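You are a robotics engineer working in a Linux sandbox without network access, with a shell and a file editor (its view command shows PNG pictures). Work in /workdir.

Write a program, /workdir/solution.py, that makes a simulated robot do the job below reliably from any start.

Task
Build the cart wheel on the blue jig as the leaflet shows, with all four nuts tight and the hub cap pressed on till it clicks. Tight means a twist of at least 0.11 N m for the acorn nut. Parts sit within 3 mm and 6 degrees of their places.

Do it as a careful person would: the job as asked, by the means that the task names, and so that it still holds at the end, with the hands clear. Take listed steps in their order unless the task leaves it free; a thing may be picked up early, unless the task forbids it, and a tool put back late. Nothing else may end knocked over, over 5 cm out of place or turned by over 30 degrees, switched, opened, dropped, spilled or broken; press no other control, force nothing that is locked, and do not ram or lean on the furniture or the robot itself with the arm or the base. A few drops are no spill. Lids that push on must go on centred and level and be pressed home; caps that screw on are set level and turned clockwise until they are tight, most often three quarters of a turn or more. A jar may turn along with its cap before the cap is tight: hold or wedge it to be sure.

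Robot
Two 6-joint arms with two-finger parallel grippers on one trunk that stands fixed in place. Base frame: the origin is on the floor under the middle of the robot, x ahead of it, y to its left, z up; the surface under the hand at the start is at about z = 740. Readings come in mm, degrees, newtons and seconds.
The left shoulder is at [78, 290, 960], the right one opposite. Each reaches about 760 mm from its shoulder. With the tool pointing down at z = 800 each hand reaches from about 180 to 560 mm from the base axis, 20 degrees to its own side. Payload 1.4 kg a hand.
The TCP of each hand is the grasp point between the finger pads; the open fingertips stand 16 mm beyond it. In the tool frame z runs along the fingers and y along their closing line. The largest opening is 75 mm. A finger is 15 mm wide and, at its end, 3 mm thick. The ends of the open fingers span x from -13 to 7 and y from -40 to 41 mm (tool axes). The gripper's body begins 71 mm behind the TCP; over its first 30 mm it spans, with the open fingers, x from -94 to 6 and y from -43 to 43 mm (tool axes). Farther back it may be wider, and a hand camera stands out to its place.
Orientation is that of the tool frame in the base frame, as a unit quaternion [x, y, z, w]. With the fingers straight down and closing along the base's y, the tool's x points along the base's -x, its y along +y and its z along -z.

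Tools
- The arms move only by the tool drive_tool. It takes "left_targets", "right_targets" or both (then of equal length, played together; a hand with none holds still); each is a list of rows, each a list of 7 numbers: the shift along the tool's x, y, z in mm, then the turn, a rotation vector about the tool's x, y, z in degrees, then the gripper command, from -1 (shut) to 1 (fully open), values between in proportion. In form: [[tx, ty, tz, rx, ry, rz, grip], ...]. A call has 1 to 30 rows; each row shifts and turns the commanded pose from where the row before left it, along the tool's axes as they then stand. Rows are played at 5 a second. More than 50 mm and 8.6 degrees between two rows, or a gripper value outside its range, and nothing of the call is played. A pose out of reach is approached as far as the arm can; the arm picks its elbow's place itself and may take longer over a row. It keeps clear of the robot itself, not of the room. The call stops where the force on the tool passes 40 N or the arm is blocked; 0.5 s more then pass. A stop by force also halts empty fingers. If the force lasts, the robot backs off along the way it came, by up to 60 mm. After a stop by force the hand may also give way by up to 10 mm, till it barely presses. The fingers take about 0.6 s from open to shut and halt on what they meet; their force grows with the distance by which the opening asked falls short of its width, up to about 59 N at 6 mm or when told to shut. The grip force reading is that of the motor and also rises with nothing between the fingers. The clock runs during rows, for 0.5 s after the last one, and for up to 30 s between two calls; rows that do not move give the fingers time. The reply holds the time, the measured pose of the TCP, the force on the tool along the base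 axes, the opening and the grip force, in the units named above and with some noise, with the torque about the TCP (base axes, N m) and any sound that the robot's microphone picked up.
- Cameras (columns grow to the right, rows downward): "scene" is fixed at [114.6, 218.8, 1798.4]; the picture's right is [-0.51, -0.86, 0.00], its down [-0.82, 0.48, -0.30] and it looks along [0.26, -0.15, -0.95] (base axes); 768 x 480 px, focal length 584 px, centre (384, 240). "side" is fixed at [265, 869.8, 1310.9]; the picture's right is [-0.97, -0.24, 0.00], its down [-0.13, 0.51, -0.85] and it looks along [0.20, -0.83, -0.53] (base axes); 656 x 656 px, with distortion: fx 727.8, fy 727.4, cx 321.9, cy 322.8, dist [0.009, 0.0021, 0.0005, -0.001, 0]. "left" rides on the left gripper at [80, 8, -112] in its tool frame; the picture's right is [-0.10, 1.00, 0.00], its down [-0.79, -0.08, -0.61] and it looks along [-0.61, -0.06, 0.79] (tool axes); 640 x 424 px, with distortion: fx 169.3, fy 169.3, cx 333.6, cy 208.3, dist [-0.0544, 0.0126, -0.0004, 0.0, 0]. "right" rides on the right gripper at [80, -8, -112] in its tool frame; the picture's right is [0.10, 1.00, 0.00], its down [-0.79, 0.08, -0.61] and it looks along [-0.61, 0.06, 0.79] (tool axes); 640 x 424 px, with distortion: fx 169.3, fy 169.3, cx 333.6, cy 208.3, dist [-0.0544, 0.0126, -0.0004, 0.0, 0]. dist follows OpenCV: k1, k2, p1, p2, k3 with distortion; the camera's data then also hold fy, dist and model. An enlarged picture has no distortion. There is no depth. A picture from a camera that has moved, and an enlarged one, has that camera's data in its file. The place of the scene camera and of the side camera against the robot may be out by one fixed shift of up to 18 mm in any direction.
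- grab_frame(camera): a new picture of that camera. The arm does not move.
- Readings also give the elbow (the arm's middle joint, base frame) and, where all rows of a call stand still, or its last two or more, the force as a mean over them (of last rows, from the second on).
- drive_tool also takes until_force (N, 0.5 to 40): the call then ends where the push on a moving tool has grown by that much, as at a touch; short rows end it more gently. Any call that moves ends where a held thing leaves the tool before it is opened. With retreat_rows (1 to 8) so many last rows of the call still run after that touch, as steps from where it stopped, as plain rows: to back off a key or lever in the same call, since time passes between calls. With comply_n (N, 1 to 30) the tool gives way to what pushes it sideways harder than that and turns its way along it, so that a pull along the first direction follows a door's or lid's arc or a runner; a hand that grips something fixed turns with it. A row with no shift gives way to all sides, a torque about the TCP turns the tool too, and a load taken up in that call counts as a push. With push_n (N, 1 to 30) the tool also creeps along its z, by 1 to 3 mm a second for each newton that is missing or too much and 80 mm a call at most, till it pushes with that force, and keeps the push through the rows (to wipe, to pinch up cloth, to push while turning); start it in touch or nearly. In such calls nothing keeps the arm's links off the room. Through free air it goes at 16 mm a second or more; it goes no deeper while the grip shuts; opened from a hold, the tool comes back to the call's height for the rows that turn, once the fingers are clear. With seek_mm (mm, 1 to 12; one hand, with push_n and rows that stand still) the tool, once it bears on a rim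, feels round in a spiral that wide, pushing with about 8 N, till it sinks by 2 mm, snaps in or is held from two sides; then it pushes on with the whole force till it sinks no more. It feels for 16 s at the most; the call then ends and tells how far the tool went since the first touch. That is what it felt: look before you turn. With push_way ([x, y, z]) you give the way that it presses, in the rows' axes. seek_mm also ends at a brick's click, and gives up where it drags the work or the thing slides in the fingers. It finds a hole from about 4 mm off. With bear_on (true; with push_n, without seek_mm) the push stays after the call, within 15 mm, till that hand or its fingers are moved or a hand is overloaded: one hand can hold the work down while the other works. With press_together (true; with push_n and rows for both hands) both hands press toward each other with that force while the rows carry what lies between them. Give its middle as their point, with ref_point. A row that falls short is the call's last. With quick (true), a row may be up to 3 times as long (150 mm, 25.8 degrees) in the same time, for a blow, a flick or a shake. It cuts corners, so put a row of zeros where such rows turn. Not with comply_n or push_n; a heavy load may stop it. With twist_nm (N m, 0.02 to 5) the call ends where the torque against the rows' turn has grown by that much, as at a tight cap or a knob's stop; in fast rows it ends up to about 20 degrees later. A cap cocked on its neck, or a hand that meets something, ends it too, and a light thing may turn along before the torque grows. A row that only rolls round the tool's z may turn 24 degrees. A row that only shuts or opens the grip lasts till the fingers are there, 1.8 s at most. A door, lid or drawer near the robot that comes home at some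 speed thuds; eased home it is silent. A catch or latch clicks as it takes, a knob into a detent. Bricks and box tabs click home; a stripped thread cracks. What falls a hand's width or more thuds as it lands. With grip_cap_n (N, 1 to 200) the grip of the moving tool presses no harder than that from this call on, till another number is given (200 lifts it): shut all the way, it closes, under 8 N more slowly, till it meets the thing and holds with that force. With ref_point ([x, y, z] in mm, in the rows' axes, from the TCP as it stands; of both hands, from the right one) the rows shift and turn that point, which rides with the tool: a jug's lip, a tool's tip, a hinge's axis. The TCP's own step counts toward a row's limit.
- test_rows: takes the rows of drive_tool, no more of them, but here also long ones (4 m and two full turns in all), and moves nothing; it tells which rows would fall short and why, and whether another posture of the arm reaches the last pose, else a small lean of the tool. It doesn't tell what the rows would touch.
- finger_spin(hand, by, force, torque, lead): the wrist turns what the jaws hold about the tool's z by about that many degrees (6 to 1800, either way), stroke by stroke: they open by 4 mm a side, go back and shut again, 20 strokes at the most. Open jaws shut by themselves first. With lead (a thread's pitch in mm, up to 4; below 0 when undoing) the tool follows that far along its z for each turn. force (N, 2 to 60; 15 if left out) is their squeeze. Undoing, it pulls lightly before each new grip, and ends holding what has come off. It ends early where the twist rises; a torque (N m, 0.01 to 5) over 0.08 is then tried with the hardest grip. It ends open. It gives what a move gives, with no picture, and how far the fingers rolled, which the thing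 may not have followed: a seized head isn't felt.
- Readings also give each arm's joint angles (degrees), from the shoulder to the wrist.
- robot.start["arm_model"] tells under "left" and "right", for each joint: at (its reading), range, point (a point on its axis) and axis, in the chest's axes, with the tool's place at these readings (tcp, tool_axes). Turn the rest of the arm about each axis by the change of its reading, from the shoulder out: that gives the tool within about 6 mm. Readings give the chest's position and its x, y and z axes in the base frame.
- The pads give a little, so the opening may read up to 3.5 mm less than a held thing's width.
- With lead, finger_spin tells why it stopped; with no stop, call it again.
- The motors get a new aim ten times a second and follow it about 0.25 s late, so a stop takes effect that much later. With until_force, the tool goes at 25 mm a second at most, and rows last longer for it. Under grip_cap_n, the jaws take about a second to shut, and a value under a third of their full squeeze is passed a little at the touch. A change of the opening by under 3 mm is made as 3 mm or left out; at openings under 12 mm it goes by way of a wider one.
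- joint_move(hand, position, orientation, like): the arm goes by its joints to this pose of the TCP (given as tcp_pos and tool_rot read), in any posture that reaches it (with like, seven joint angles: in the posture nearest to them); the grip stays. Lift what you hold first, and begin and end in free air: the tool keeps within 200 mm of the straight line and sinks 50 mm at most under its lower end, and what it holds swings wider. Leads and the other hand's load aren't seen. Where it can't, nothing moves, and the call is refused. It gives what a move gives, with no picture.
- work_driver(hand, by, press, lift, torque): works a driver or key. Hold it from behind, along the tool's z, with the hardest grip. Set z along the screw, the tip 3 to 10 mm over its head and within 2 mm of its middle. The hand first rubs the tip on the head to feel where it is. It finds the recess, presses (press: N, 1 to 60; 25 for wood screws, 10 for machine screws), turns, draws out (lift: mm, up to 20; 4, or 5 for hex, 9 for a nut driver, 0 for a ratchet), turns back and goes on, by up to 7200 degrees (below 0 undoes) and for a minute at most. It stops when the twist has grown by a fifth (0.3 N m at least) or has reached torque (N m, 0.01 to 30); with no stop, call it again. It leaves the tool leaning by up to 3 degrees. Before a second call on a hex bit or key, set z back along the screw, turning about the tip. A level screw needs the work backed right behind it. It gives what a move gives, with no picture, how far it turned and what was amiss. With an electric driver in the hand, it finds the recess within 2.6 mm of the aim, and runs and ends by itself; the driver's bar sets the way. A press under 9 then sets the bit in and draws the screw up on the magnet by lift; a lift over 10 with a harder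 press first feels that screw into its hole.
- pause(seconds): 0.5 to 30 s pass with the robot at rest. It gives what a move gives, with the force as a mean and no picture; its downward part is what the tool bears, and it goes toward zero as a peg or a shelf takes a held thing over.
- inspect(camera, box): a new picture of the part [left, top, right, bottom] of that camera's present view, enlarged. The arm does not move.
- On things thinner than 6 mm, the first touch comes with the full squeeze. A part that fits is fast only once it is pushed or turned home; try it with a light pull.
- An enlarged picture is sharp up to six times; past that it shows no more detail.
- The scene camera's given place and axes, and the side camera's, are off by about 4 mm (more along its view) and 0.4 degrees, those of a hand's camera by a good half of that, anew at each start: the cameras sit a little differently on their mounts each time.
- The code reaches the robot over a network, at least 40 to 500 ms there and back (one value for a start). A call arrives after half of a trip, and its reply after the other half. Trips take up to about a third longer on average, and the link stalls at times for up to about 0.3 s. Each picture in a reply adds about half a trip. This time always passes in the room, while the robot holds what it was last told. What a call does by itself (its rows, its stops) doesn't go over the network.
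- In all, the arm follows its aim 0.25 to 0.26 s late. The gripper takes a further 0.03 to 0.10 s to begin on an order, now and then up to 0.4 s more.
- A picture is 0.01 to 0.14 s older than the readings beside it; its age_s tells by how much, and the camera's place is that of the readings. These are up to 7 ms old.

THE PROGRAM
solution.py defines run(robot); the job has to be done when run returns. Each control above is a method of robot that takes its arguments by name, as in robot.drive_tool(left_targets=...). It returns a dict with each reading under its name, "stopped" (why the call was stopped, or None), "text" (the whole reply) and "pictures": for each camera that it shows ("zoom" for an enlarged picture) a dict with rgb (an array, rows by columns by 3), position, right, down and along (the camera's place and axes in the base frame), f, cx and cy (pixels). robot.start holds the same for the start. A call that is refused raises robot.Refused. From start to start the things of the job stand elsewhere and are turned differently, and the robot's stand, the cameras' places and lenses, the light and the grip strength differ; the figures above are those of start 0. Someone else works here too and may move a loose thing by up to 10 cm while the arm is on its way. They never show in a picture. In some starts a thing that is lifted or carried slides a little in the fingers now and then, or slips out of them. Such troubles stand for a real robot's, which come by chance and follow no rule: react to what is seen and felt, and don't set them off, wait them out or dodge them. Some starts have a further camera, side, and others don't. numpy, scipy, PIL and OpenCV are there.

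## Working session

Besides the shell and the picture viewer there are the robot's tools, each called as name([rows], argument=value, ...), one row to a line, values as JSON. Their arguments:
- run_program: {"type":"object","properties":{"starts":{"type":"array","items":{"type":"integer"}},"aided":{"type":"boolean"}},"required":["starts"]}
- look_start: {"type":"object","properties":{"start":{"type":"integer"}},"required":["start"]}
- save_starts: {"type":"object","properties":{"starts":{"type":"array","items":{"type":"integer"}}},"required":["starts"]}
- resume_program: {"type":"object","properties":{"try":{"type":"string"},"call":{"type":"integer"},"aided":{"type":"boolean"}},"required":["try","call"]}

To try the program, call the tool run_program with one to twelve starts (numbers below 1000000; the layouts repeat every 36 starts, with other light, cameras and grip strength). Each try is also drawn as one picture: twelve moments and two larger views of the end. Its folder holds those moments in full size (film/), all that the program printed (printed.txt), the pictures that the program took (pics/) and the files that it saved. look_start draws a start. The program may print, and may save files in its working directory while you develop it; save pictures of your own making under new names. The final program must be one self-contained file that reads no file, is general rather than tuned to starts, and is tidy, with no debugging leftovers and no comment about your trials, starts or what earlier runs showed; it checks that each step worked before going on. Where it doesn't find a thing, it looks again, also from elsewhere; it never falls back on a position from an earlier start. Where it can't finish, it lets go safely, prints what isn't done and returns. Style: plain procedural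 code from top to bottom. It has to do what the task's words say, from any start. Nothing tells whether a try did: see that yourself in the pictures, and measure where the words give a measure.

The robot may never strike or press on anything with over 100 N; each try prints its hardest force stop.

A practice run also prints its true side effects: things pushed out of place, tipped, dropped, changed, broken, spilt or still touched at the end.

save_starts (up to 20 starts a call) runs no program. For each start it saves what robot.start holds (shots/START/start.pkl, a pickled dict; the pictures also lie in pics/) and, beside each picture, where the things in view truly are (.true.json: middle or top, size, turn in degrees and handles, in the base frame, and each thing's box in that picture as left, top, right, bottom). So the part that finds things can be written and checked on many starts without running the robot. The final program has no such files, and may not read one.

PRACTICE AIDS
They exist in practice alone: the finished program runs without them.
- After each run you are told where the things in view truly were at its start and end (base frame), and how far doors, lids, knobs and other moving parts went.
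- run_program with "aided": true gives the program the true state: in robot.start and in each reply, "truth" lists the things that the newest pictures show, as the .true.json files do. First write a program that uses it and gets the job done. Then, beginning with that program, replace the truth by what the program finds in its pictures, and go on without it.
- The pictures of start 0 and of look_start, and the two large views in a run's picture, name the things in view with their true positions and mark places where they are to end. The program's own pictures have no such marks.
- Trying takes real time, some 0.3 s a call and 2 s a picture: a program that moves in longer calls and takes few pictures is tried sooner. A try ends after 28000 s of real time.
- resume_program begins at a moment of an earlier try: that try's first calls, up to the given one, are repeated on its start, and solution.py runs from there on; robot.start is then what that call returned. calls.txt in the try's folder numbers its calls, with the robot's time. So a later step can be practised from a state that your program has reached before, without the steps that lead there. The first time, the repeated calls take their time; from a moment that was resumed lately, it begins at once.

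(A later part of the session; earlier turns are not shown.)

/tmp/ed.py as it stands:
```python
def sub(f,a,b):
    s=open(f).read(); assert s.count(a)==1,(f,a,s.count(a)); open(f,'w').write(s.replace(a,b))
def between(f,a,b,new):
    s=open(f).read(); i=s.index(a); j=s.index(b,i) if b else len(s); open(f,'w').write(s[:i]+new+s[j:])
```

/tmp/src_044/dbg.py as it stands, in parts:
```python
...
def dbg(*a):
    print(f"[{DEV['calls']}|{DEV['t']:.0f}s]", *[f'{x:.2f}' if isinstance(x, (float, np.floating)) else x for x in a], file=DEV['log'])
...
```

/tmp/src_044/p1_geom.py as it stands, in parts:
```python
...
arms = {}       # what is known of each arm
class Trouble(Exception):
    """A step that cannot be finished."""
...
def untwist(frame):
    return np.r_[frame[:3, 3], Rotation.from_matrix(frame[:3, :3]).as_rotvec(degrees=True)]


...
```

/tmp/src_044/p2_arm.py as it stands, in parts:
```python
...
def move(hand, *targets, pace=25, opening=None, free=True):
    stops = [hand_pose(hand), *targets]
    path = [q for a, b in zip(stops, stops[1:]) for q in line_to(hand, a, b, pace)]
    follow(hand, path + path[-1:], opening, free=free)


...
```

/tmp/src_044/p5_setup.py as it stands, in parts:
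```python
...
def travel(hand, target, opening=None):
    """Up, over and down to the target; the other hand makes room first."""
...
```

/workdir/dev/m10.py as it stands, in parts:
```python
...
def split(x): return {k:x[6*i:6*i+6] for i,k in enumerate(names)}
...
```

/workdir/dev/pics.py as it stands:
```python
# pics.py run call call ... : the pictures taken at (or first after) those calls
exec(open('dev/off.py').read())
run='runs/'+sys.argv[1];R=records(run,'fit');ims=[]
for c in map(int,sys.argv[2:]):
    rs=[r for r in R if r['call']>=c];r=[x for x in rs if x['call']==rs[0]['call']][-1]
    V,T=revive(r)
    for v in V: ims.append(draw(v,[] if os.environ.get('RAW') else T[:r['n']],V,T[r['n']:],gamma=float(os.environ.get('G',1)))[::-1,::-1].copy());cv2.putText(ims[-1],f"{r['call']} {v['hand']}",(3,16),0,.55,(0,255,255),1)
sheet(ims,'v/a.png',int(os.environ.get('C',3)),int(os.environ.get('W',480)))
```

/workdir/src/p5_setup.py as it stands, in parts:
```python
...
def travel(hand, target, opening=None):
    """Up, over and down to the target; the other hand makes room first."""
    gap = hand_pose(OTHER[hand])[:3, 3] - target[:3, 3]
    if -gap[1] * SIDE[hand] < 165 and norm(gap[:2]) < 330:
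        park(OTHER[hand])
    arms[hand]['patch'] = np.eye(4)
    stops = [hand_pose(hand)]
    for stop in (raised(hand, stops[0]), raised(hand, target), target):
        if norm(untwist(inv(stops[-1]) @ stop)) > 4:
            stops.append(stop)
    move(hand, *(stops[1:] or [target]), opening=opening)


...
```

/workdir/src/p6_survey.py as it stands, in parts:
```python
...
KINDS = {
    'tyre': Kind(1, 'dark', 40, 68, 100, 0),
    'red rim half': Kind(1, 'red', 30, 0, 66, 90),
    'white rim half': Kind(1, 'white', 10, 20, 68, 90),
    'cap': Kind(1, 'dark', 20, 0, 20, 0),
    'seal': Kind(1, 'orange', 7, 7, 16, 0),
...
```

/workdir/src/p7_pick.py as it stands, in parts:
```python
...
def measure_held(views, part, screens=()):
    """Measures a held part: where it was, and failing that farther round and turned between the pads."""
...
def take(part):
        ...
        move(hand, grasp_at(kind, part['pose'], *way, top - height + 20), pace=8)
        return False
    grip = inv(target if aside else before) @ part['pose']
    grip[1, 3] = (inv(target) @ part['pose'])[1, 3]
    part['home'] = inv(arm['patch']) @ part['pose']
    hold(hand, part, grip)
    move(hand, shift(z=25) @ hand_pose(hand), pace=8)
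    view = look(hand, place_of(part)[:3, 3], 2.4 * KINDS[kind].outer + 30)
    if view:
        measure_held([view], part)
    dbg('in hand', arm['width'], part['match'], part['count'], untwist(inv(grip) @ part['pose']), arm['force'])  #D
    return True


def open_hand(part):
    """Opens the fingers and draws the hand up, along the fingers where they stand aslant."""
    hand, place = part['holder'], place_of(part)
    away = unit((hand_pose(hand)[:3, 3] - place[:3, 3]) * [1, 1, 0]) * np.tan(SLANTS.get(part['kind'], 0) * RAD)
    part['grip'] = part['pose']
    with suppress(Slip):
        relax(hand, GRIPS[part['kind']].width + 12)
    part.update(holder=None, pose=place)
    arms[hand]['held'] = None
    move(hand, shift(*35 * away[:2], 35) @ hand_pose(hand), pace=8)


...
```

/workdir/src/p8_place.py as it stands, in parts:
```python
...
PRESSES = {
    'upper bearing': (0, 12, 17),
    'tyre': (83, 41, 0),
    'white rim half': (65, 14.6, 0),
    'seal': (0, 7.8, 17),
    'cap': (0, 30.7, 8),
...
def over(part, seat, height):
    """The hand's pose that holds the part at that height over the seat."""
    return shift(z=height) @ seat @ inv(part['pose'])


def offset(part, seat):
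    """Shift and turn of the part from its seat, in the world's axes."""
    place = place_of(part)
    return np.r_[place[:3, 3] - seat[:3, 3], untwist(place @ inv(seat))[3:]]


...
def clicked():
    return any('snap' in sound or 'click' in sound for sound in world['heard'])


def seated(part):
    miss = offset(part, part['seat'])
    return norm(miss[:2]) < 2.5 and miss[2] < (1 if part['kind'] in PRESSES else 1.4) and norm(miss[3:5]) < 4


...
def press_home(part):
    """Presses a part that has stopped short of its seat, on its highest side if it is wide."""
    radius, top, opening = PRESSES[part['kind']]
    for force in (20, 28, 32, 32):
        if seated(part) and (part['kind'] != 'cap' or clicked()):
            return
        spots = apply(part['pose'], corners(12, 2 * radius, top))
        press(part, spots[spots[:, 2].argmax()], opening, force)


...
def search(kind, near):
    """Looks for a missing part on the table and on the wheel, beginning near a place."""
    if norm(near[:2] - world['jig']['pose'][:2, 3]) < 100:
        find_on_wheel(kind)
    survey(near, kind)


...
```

View /workdir/runs/044_start10/film.png

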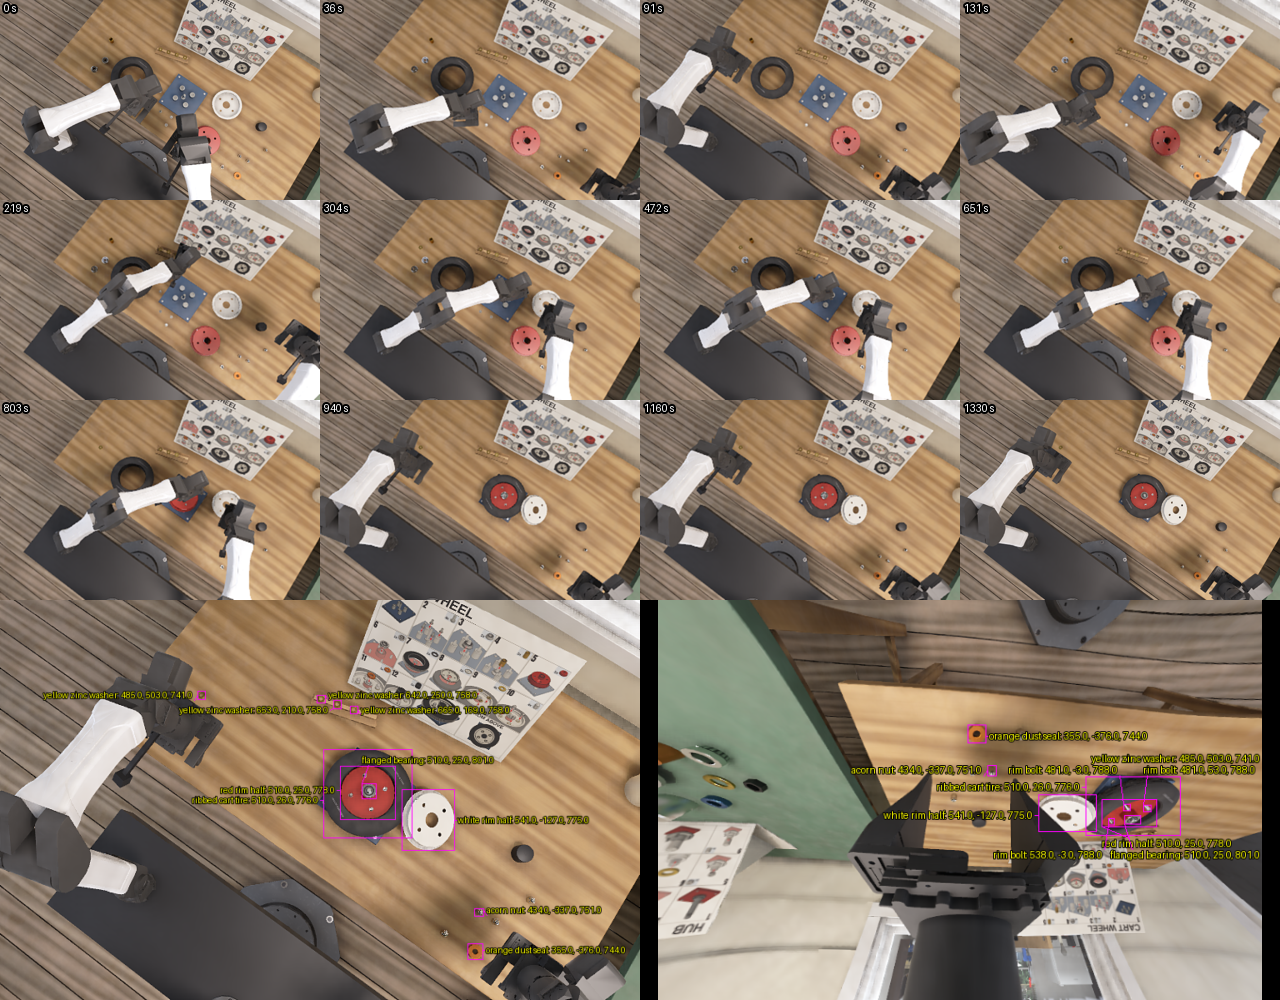

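```bash
cd /workdir; for d in runs/04[024]*; do W=130 ./lg $(basename $d) | awk '/STEP 9 /,/STEP 10 /' | grep -E "grasp white|at grasp|closed|in hand|sight" | head -6 | tail -5 | python -c "
import sys,re
L=[l.strip().split('] ',1)[1] for l in sys.stdin]
if len(L)==5: print('$(basename $d)'[-7:],re.findall(r'[-\d.]+',L[0])[1:], L[1][9:].split()[:3], L[2][7:].split(' [')[0], L[2].split('] ')[-1], '|',L[3][8:70])"; done; C=2 W=640 python dev/pics.py 044_start10 572 578
```

```text
start10 ['-75', '0', '-1'] ['[0.78', '-0.74', '-5.'] 7.00 [-5.2 1. 2.7] | ite rim half ((-6.759243268752163), 'right', (-75), 0, -1)
start11 ['100', '0', '1'] ['[0.72', '0.43', '-5.06'] 7.80 [-3.9 -1.5 2.9] | 7.80 0.95 309 [-0.62 3.24 -4.25 -0.73 2.78 2.67] [-0.4 0.1 -4.
start12 ['-55', '0', '-1'] ['[-0.2', '0.96', '-5.18'] 7.90 [-4.2 0.3 2.4] | 7.80 0.94 315 [2.3 -2.53 -4.19 -1.02 2.34 -3.82] [-0.4 0.9 -4.
start13 ['-75', '0', '-1'] ['[-0.94', '0.7', '-5.99'] 7.90 [-3.1 0.4 3.4] | 7.90 0.95 309 [0.02 -4.56 -4. 0.17 2.14 -2.97] [0. 0.3 -4.5]
start14 ['100', '0', '1'] ['[-0.07', '0.24', '-5.31'] 7.80 [-1.8 -2.2 2.3] | 7.80 0.96 307 [-0.07 2.64 -4.38 -2.05 2.5 3.38] [0.1 -1.1 -4.2
start15 ['95', '0', '1'] ['[0.62', '-0.25', '-4.84'] 7.80 [-3.5 -1.3 2.5] | 7.60 0.97 309 [-0.66 3.3 -6.12 -0.35 3.95 3.13] [0.7 -0.9 -3.6
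start16 ['-65', '0', '-1'] ['[-0.15', '0.66', '-5.81'] 8.00 [-4.6 -0.7 2.1] | 8.00 0.94 319 [3.92 -3.56 -4.89 -0.78 2.88 -7.27] [1.2 0. -5.1
start17 ['100', '0', '1'] ['[1.09', '-1.29', '-4.67'] 7.90 [-6.3 -3. 3.9] | 7.90 0.94 315 [0.22 3.11 -3.07 -3.13 1.6 4.26] [-0.9 -0.4 -4.4
_start2 ['-75', '0', '-1'] ['[-0.56', '0.61', '-5.52'] 7.80 [-3.4 -1. 3.5] | 7.80 0.96 305 [2.45 -2.6 -4.54 -1.26 2.39 -3.91] [0.1 -0.5 -5.
_start4 ['90', '0', '1'] ['[0.53', '-1.35', '-4.88'] 8.00 [-3.9 -1.2 3.] | 8.00 0.96 310 [0.01 3.05 -3.01 -2.2 1.44 4.65] [0.2 1.1 -4.3]
_start5 ['85', '0', '1'] ['[-0.57', '-0.16', '-5.18'] 7.70 [-4.6 -1.3 3.3] | 7.70 0.95 309 [-0.58 3.85 -5.11 -0.48 3.27 3.71] [-0.3 -1.2 -4
_start9 ['-55', '0', '-1'] ['[0.53', '-0.44', '-5.43'] 7.30 [-4.8 -0.3 1.8] | 7.30 0.93 300 [1.79 -2.77 -5.25 -1.95 2.71 -2.78] [1.2 0.5 -4.
_start0 ['-80', '0', '-1'] ['[0.01', '0.46', '-4.96'] 7.40 [-4.8 0.4 2.] | 7.20 0.96 302 [-0.69 -4.52 -4.89 -0.17 3.35 -0.79] [1.2 1.1 -4
start10 ['-20', '0', '-1'] ['[-0.68', '0.52', '-4.69'] 7.60 [-9. 0.4 2.5] | 6.80 0.37 313 [-0. 0. 0. 0. -0. -0.] [-1.1 0.4 -4.]
start11 ['100', '0', '1'] ['[0.06', '-0.05', '-5.43'] 8.00 [-5.2 -1.5 3.] | 8.00 0.93 307 [-0.21 3.57 -2.99 -0.62 1.54 3.1] [-0.2 -0.6 -5.
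start13 ['-75', '0', '-1'] ['[-0.24', '-0.11', '-6.22'] 7.90 [-5.3 -0.5 4.3] | 7.90 0.92 314 [0.12 -4.34 -3.39 0.53 1.66 -2.93] [0.1 0.4 -4.7
start14 ['100', '0', '1'] ['[-0.4', '-0.86', '-5.19'] 8.10 [-1.7 -3.9 2.8] | 7.80 0.96 306 [-0.07 2.81 -4.06 -1.71 2.27 2.25] [0.3 -1. -5.]
start16 ['-70', '0', '-1'] ['[-1.14', '-0.82', '-5.32'] 7.60 [-4.2 -0.2 3.3] | 7.20 0.94 308 [2.39 -3.26 -6.14 -2.65 2.99 -3.19] [-0.1 1.1 -3
start17 ['100', '0', '1'] ['[0.33', '-0.22', '-5.25'] 7.70 [-6.2 -1.8 3.9] | ite rim half ((-6.864654066524474), 'right', (-45), 0, -1)
start18 ['-55', '0', '-1'] ['[-0.', '1.42', '-4.81'] 7.90 [-4.9 0.1 3.4] | 7.90 0.95 309 [2.42 -2.39 -4.61 -0.62 2.96 -4.54] [-0.1 -0.3 -
start19 ['-65', '0', '-1'] ['[-0.25', '1.05', '-5.07'] 7.80 [-4.5 0.1 3.3] | 7.80 0.92 313 [3.52 -2.96 -4.08 -0.18 2.79 -5.12] [0.1 -0.1 -4
_start2 ['-75', '0', '-1'] ['[0.46', '0.92', '-4.71'] 7.40 [-4.7 0.8 3.3] | 7.40 0.89 301 [1.64 -2.5 -4.73 -1.62 2.68 -1.25] [0.3 0.2 -4.2
_start4 ['90', '0', '1'] ['[1.28', '-0.03', '-5.01'] 7.80 [-3.6 -2.1 3.2] | 7.80 0.96 310 [-0.09 2.88 -3.53 -1.2 1.88 1.18] [-0.1 -1.2 -4.
_start9 ['-55', '0', '-1'] ['[0.79', '-0.3', '-5.45'] 7.30 [-5. 1.6 3.] | 7.30 0.94 301 [1.67 -2.58 -5.3 -1.82 2.91 -3.17] [0.3 0.7 -4.]
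```

View /workdir/v/a.png

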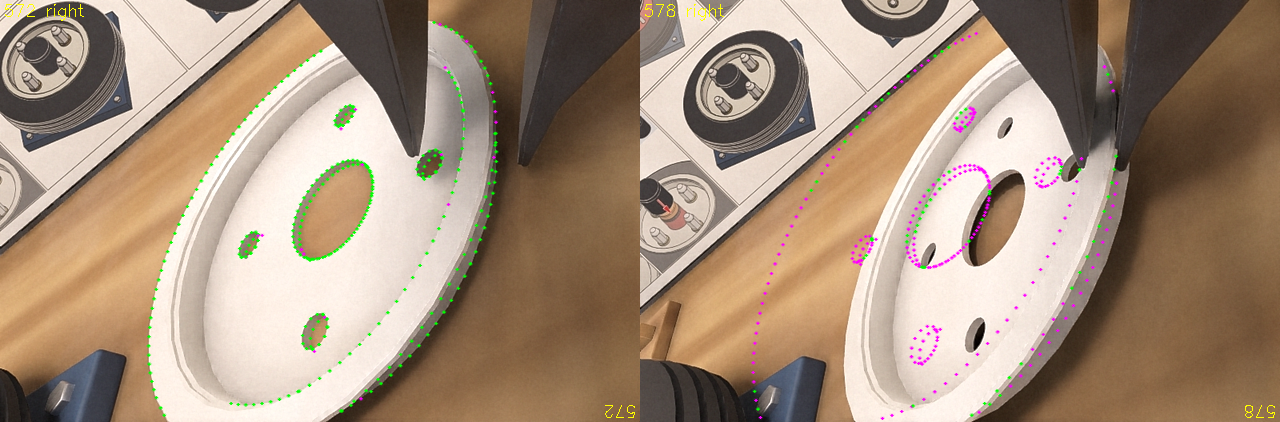

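```bash
cd /workdir; W=200 ./lg 044_start16 | sed -n 312,350p; cat runs/04[24]*/log.txt | grep -B3 "in hand" | python -c "
import sys,re,collections,numpy as np
D=collections.defaultdict(list);k=None
for l in sys.stdin:
    m=re.search(r'find_again ([a-z ]+) \d',l)
    if m:k=m.group(1)
    if 'landed' in l:k='washer'
    if 'in hand' in l: D[k].append(float(l.split('in hand')[1].split()[1]))
for k,v in D.items(): print(k,len(v),np.sort(v)[:8])"
```

```text
[500|613s] press 7.00 [-1.7 0.96 -1.58 0.45 0.81 0.24] [-0.3 0.4 12.6]
[501|615s] press 14.00 [-2.72 0.71 -4.12 0.4 0.74 0.2] [-4.9 2.9 17.1]
[502|617s] press 21.00 [-4.12 1.52 -6.76 0.62 1.12 0.2] [-0.2 1.3 23.1]
[503|619s] press 28.00 [-6.32 2.82 -13.68 1.04 1.84 0.2] [-1.8 1.3 29.9]
[507|623s] sight 330 [('red', 0.89, 300), ('upp', 0.91, 246)] [-0.13 0.03 0.03 0.05 0.16 0.08] [0.46 0.84 1.83] [-0.43 -0.05 -0.17]
[507|623s] PRESSED upper bearing [0.49 0.11 5.48 -2.33 -4.14 -1.95] 0.91
[510|626s] sight 332 [('red', 0.87, 290), ('upp', 0.91, 248)] [0.04 -0.01 -0. 0.02 -0.05 0.09] [-0.66 -0.14 -1.75] [0.09 -0.19 -0.17]
[514|632s] press 8.00 [-2.24 1.48 -2.44 0.49 0.83 0.03] [0.8 -0.3 13.3]
[515|634s] press 16.00 [-3.08 1.96 -4.57 0.44 0.77 0.02] [-2. 0.8 19.4]
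[516|636s] press 24.00 [-4.37 2.65 -7.76 0.69 1.22 0.06] [2.7 -0.5 26.8]
[517|639s] >> stopped in row 8 (left hand): the force on the tool passed its limit at 57 N (the readings are from after the stop); the commanded pose is now the measured one
[517|639s] press 32.00 [-2.1 1.34 -5.32 0.31 0.57 0.01] [-2.3 2.3 6.7]
[521|642s] sight 334 [('red', 0.88, 298), ('upp', 0.98, 200)] [-0.93 -0.61 -5.31 -2.58 4.32 0.09] [0.25 -0.01 0.97] [0.39 -0.01 -0.26]
[521|642s] PRESSED upper bearing [-0.1 0.36 0.1 0.1 0.2 -1.78] 0.98
[521|642s] CHECKPOINT 8 real 898 cpu 49
[521|642s] STEP 8 ('tyre', (0, 0))
[521|642s] grasp tyre ((-1.4473576537204096), 'left', (10), 12, 1)
[523|648s] find_again tyre 0.99 182 [-0.58 -0.56 -1.29 0.21 0.35 0.]
[523|648s] grasp tyre ((-1.427152470902712), 'left', (10), 12, 1)
[528|653s] find_again tyre 0.97 180 [0.87 0.12 1.53 0.28 0.21 0.]
[531|656s] find_again tyre 0.97 156 [-0.01 0. 0. 0.25 0.34 -0.]
[534|659s] at grasp [0.46 -0.64 0.43 -0.4 -0.46 0.12]
[535|661s] closed 38.80 [1.7 -0.51 0.38 -0.38 -0.72 0.2] [-1.7 -1.2 -0.2]
[537|662s] in hand 38.80 0.99 145 [5.01 2.18 0.42 0.07 -0.27 0.] [0.5 -0.2 -6.6]
[538|664s] >> stopped in row 5 (left hand): the held thing left the tool; the commanded pose is now the measured one
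[538|664s] SLIP [449.03 267.72 858.34]
[543|670s] identify [431.84 283.05 780.] [('tyre', 0.99, 174)]
[543|670s] grasp tyre ((-1.45954736266874), 'left', (10), 12, 1)
[545|675s] find_again tyre 0.98 187 [-0.14 1.27 -1.18 0.43 0.27 0.]
[545|675s] grasp tyre ((-1.4483622528622182), 'left', (10), 12, 1)
[548|678s] find_again tyre 0.98 183 [0.69 -0.44 0.25 0.34 0.26 -0.]
[550|680s] find_again tyre 0.98 161 [-0.8 0.14 -0.49 0.44 0.49 0.]
[554|684s] at grasp [-0.22 0.32 -0.66 -0.01 -0.25 0.17]
[555|686s] closed 38.80 [0.94 0.55 -0.3 0.05 -0.54 0.21] [-1.9 -1.1 2.2]
[557|688s] in hand 38.80 0.97 146 [4.99 2.28 0.26 0.29 -0.1 -0.] [-0.2 -0.3 -6.9]
[560|692s] sight 345 [('jig', 0.86, 187), ('tyr', 0.93, 261)] [-0.75 -1.24 2.63 -2.56 0.34 0.] [1.11 0.22 2.6] [-0.31 -0.33 0.56]
[563|695s] sight 347 [('jig', 0.84, 163), ('tyr', 0.98, 291)] [0.01 -0.14 -0.11 -0.07 -0.07 0.] [-1.21 0.77 -1.29] [0.6 0.18 0.08]
[566|698s] line 3 7.10 [1.03 -0.22 1.1 -0.59 0.05 0.]
[568|698s] sight 349 [('jig', 0.87, 157), ('tyr', 0.98, 293)] [0.03 -0.02 -0.08 -0.12 0.09 -0.] [0.29 -0.8 0.12] [-0.18 -0.08 -0.07]
bolt 96 [0.68 0.68 0.73 0.77 0.78 0.79 0.79 0.8 ]
lower bearing 24 [0.85 0.86 0.86 0.89 0.89 0.9  0.92 0.92]
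spacer 24 [0.65 0.7  0.72 0.77 0.81 0.81 0.81 0.82]
red rim half 24 [0.81 0.86 0.88 0.88 0.89 0.89 0.9  0.91]
upper bearing 24 [0.86 0.86 0.88 0.88 0.89 0.9  0.91 0.91]
tyre 25 [0.49 0.51 0.74 0.81 0.95 0.95 0.95 0.96]
white rim half 24 [0.37 0.89 0.92 0.92 0.93 0.93 0.94 0.94]
washer 83 [0.6  0.71 0.79 0.79 0.79 0.79 0.79 0.8 ]
nut 34 [0.51 0.51 0.52 0.58 0.58 0.63 0.67 0.67]
seal 10 [0.77 0.78 0.8  0.81 0.81 0.82 0.82 0.83]
cap 7 [0.64 0.92 0.97 0.98 0.99 1.   1.  ]
```

```bash
cd /workdir; for d in runs/04[24]*; do echo -n "$(basename $d | cut -c3-) "; W=130 ./lg $(basename $d) | grep -E "(RESTS|PRESSED) upper" | sed 's/.*bearing//' | awk '{printf "[%s %s %s] ", $3,$4,$5}'; echo; done; python dev/stats.py 044 | cut -c1-200
```

```text
2_start10 [5.68 1.44 0.76] [0.3 0.3 -0.07] 
2_start11 [6.65 0.68 -0.27] [0.28 0.28 0.09] 
2_start12 [6.39 -0.34 0.33] [0.28 0.28 0.15] 
2_start13 [6.06 0.49 -0.45] [0.2 0.18 -0.03] 
2_start14 [4.94 0.73 -0.1] [0.09 0.08 -0.26] 
2_start15 [6.37 0.42 0.12] [0.24 0.25 0.03] 
2_start16 [5.78 0.03 -0.41] [0.1 0.1 0.18] 
2_start17 [5.66 0.96 -0.11] [0.1 -0. 0.25] 
2_start2 [6.19 -0.04 0.14] [0.16 0.11 0.11] 
2_start4 [5.91 0.31 -1.5] [5.51 -2.5 -3.35] [5.5 -3.19 -3.12] [0.14 -0.12 0.04] 
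2_start5 [6.08 0.72 -0.11] [0.25 0.32 0.13] 
2_start9 [5.58 0.4 -0.49] [0.29 0.23 0.04] 
4_start0 [5.22 0.14 -0.22] [0.11 0.11 0.15] 
4_start10 [5.14 1.15 -0.45] [0.16 0.23 -0.08] 
4_start11 [4.21 0.26 0.04] [0.06 -0.12 -0.12] 
4_start13 [6.01 0.51 -0.04] [0.4 0.33 0.27] 
4_start14 [7.68 0.85 -0.45] [0.05 0.23 -0.37] 
4_start16 [6.98 0.63 -0.21] [5.42 -2.47 -4.18] [5.48 -2.33 -4.14] [0.1 0.1 0.2] 
4_start17 [7.36 0.59 0.09] [0.14 0.04 0.29] 
4_start18 [6.34 1.06 0.05] [0.12 0.19 0.12] 
4_start19 [5.31 -0.29 -0.14] [0.03 0.05 0.08] 
4_start2 [5.21 -0.52 0.28] [0.3 -0.3 0.06] 
4_start4 [6.2 0.17 0.1] [0.04 0.05 0.05] 
4_start9 [5.56 0.25 -0.27] [0.27 0.27 0.12] 
== bolt 48 find 0.65/0.88/0.98 hand 0.68/0.91/0.99 rest 0.68/0.83/0.91 z -0.11/0.04/0.13 time 47/63 enter 2/5 push 0/13 press 0/0 lost ['14:88']
== lower bearing 12 find 0.46/0.93/0.96 hand 0.86/0.93/0.97 rest 0.46/0.83/0.87 z 0.31/0.45/1.13 time 70/108 enter 2/2 push 13/16 press 0/0 lost ['10:307', '2:273']
      16:359 rest 0.5 [-0. -0.9 1.1 -0.1 -0.3 0.6]
      9:331 rest 0.46 [-0. -0.8 1.1 0.4 0.1 0.2]
== spacer 12 find 0.79/0.93/0.99 hand 0.72/0.89/0.93 rest 0.79/0.83/0.88 z -0.27/-0.16/0.20 time 56/69 enter 2/2 push 1/1 press 0/0 lost []
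== red rim half 12 find 0.88/0.93/0.97 hand 0.86/0.93/0.98 rest 0.92/0.94/0.95 z 0.05/0.16/0.48 time 48/61 enter 2/2 push 1/7 press 0/0 lost []
== upper bearing 12 find 0.90/0.94/0.97 hand 0.88/0.92/0.96 rest 0.84/0.92/0.97 z 4.21/5.79/7.68 time 97/111 enter 2/3 push 13/16 press 1/3 lost []
== tyre 12 find 0.90/0.97/0.99 hand 0.49/0.97/1.00 rest 0.79/0.94/0.97 z -0.82/-0.17/0.04 time 46/69 enter 2/2 push 1/1 press 0/0 lost []
      0:474 hand 0.96 [ 7.5 3.5 -2.5 3.1 -5.2 0.6]
      10:529 hand 0.95 [ 4. 2.3 -1.1 1.3 0.2 0. ]
      11:581 hand 0.49 [ 4.8 1.4 -5.6 2.2 -2.6 0.4]
      13:496 hand 1.0 [ 4. 1.9 0. 1. 0.3 -0. ]
      14:440 hand 0.98 [ 3.3 2.1 -2. 0.9 0.4 0. ]
      16:537 hand 0.99 [ 5. 2.2 0.4 0.1 -0.3 0. ]
      16:557 hand 0.97 [ 5. 2.3 0.3 0.3 -0.1 -0. ]
      17:489 hand 0.98 [ 4.6 2.4 0.1 0.7 -0. 0. ]
      18:466 hand 0.96 [ 3.8 1.5 0.6 0.5 -0.1 -0. ]
      19:507 hand 0.99 [ 5.4 1.9 3. -1.7 -0.8 0. ]
      2:500 hand 0.98 [ 4.7 1. 0.7 -0.3 -0.4 0. ]
      4:493 hand 0.97 [ 2.3 2.3 0. 0.8 0.3 -0. ]
      9:476 hand 0.97 [ 3.9 1.4 0.3 -1.2 0. 0. ]
== white rim half 11 find 0.86/0.93/0.95 hand 0.37/0.94/0.96 rest 0.40/0.94/0.99 z -2.94/-0.24/-0.12 time 55/74 enter 1/2 push 1/1 press 0/0 lost []
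      0:519 hand 0.96 [-0.7 -4.5 -4.9 -0.2 3.4 -0.8]
      10:578 hand 0.37 [-0. 0. 0. 0. -0. -0.]
      11:619 hand 0.93 [-0.2 3.6 -3. -0.6 1.5 3.1]
      13:534 hand 0.92 [ 0.1 -4.3 -3.4 0.5 1.7 -2.9]
      14:483 hand 0.96 [-0.1 2.8 -4.1 -1.7 2.3 2.2]
      16:602 hand 0.94 [ 2.4 -3.3 -6.1 -2.6 3. -3.2]
      17:551 hand 0.94 [ 1.5 -2.6 -5. -1.8 2.8 -2.6]
      18:505 hand 0.95 [ 2.4 -2.4 -4.6 -0.6 3. -4.5]
      19:552 hand 0.92 [ 3.5 -3. -4.1 -0.2 2.8 -5.1]
      2:538 hand 0.89 [ 1.6 -2.5 -4.7 -1.6 2.7 -1.2]
      4:534 hand 0.96 [-0.1 2.9 -3.5 -1.2 1.9 1.2]
      9:525 hand 0.94 [ 1.7 -2.6 -5.3 -1.8 2.9 -3.2]
== washer 33 find 0.55/0.90/1.00 hand 0.79/0.92/0.99 rest 0.58/0.92/1.00 z -0.89/-0.19/0.17 time 51/254 enter 1/2 push 1/4 press 0/0 lost ['0:659', '0:832', '0:881', '0:930', '18:643', '18:648', '18:6
      11:651 hand 0.92 [ 2.9 1.1 0.5 -0.6 1.7 -0. ]
      16:855 hand 0.97 [ 2.9 -0.7 0.1 0. 0.1 0. ]
== nut 16 find 0.45/0.71/0.90 hand 0.51/0.76/0.89 rest 0.74/0.78/0.82 z 6.33/6.75/7.57 time 327/404 enter 1/2 push 0/0 press 0/0 lost ['17:746']
      13:1251 hand 0.73 [-2.9 2. 1.8 -0.6 -0.8 -1.6]
      19:1021 hand 0.8 [-0.1 -0. 1.3 -2.1 -3.7 0.8]
== seal 4 find 0.84/0.96/0.99 hand 0.77/0.81/0.83 rest 0.89/0.91/0.94 z -0.03/0.05/0.21 time 62/66 enter 2/2 push 12/13 press 0/0 lost []
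== cap 4 find 0.87/0.98/1.00 hand 0.64/0.98/1.00 rest 0.94/0.94/0.99 z 1.30/1.36/1.46 time 66/80 enter 2/2 push 1/1 press 1/1 lost []
```

```bash
cd /workdir; python - <<'EOF'
exec(open('/tmp/ed.py').read())
f='src/p7_pick.py'
sub(f,"""    if view:
        measure_held([view], part)
    dbg('in hand', arm['width'], part['match'], part['count'], untwist(inv(grip) @ part['pose']), arm['force'])  #D
    return True
""","""    seen = view and measure_held([view], part)
    dbg('in hand', arm['width'], part['match'], part['count'], untwist(inv(grip) @ part['pose']), arm['force'])  #D
    if aside and not seen:
        raise Trouble(f'the {kind} hangs askew in the fingers')
    return True
""")
sub(f,"""    with suppress(Slip):
        travel(hand, over(part, home, 20))
        move(hand, over(part, home, 3), pace=5)
""","""    arms[hand]['patch'] = np.eye(4)
    with suppress(Slip):
        if norm(offset(part, home)[:2]) > 15:
            travel(hand, over(part, home, 20))
        move(hand, over(part, home, 3), pace=5)
""")
f='src/p8_place.py'
sub(f,'''    """Presses a part that has stopped short of its seat, on its highest side if it is wide."""
    radius, top, opening = PRESSES[part['kind']]
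    for force in (20, 28, 32, 32):
        if seated(part) and (part['kind'] != 'cap' or clicked()):
            return
''','''    """Presses a part that has stopped short of its seat, on its highest side if it is wide or cocked."""
    for force in (20, 26, 30, 30):
        if seated(part) and (part['kind'] != 'cap' or clicked()):
            return
        radius, top, opening = PRESSES[part['kind']]
        if not radius and norm(offset(part, part['seat'])[3:5]) > 3:
            radius, opening = KINDS[part['kind']].outer - 4.5, 0
''')
sub('dev/steps.py','DROPS=1','DROPS=0')
EOF
./st 20; python dev/lint.py | grep -E "undefined|unused globals"; grep -n "best_grasp(washer" src/p8_place.py
```

```text
unused globals {'os', 'run'}
505:        shut_in = [washer for washer in washers if best_grasp(washer, wheel)[0] < best_grasp(washer, [])[0] - 3]
509:        hand = best_grasp(washer, everything())[1]
```

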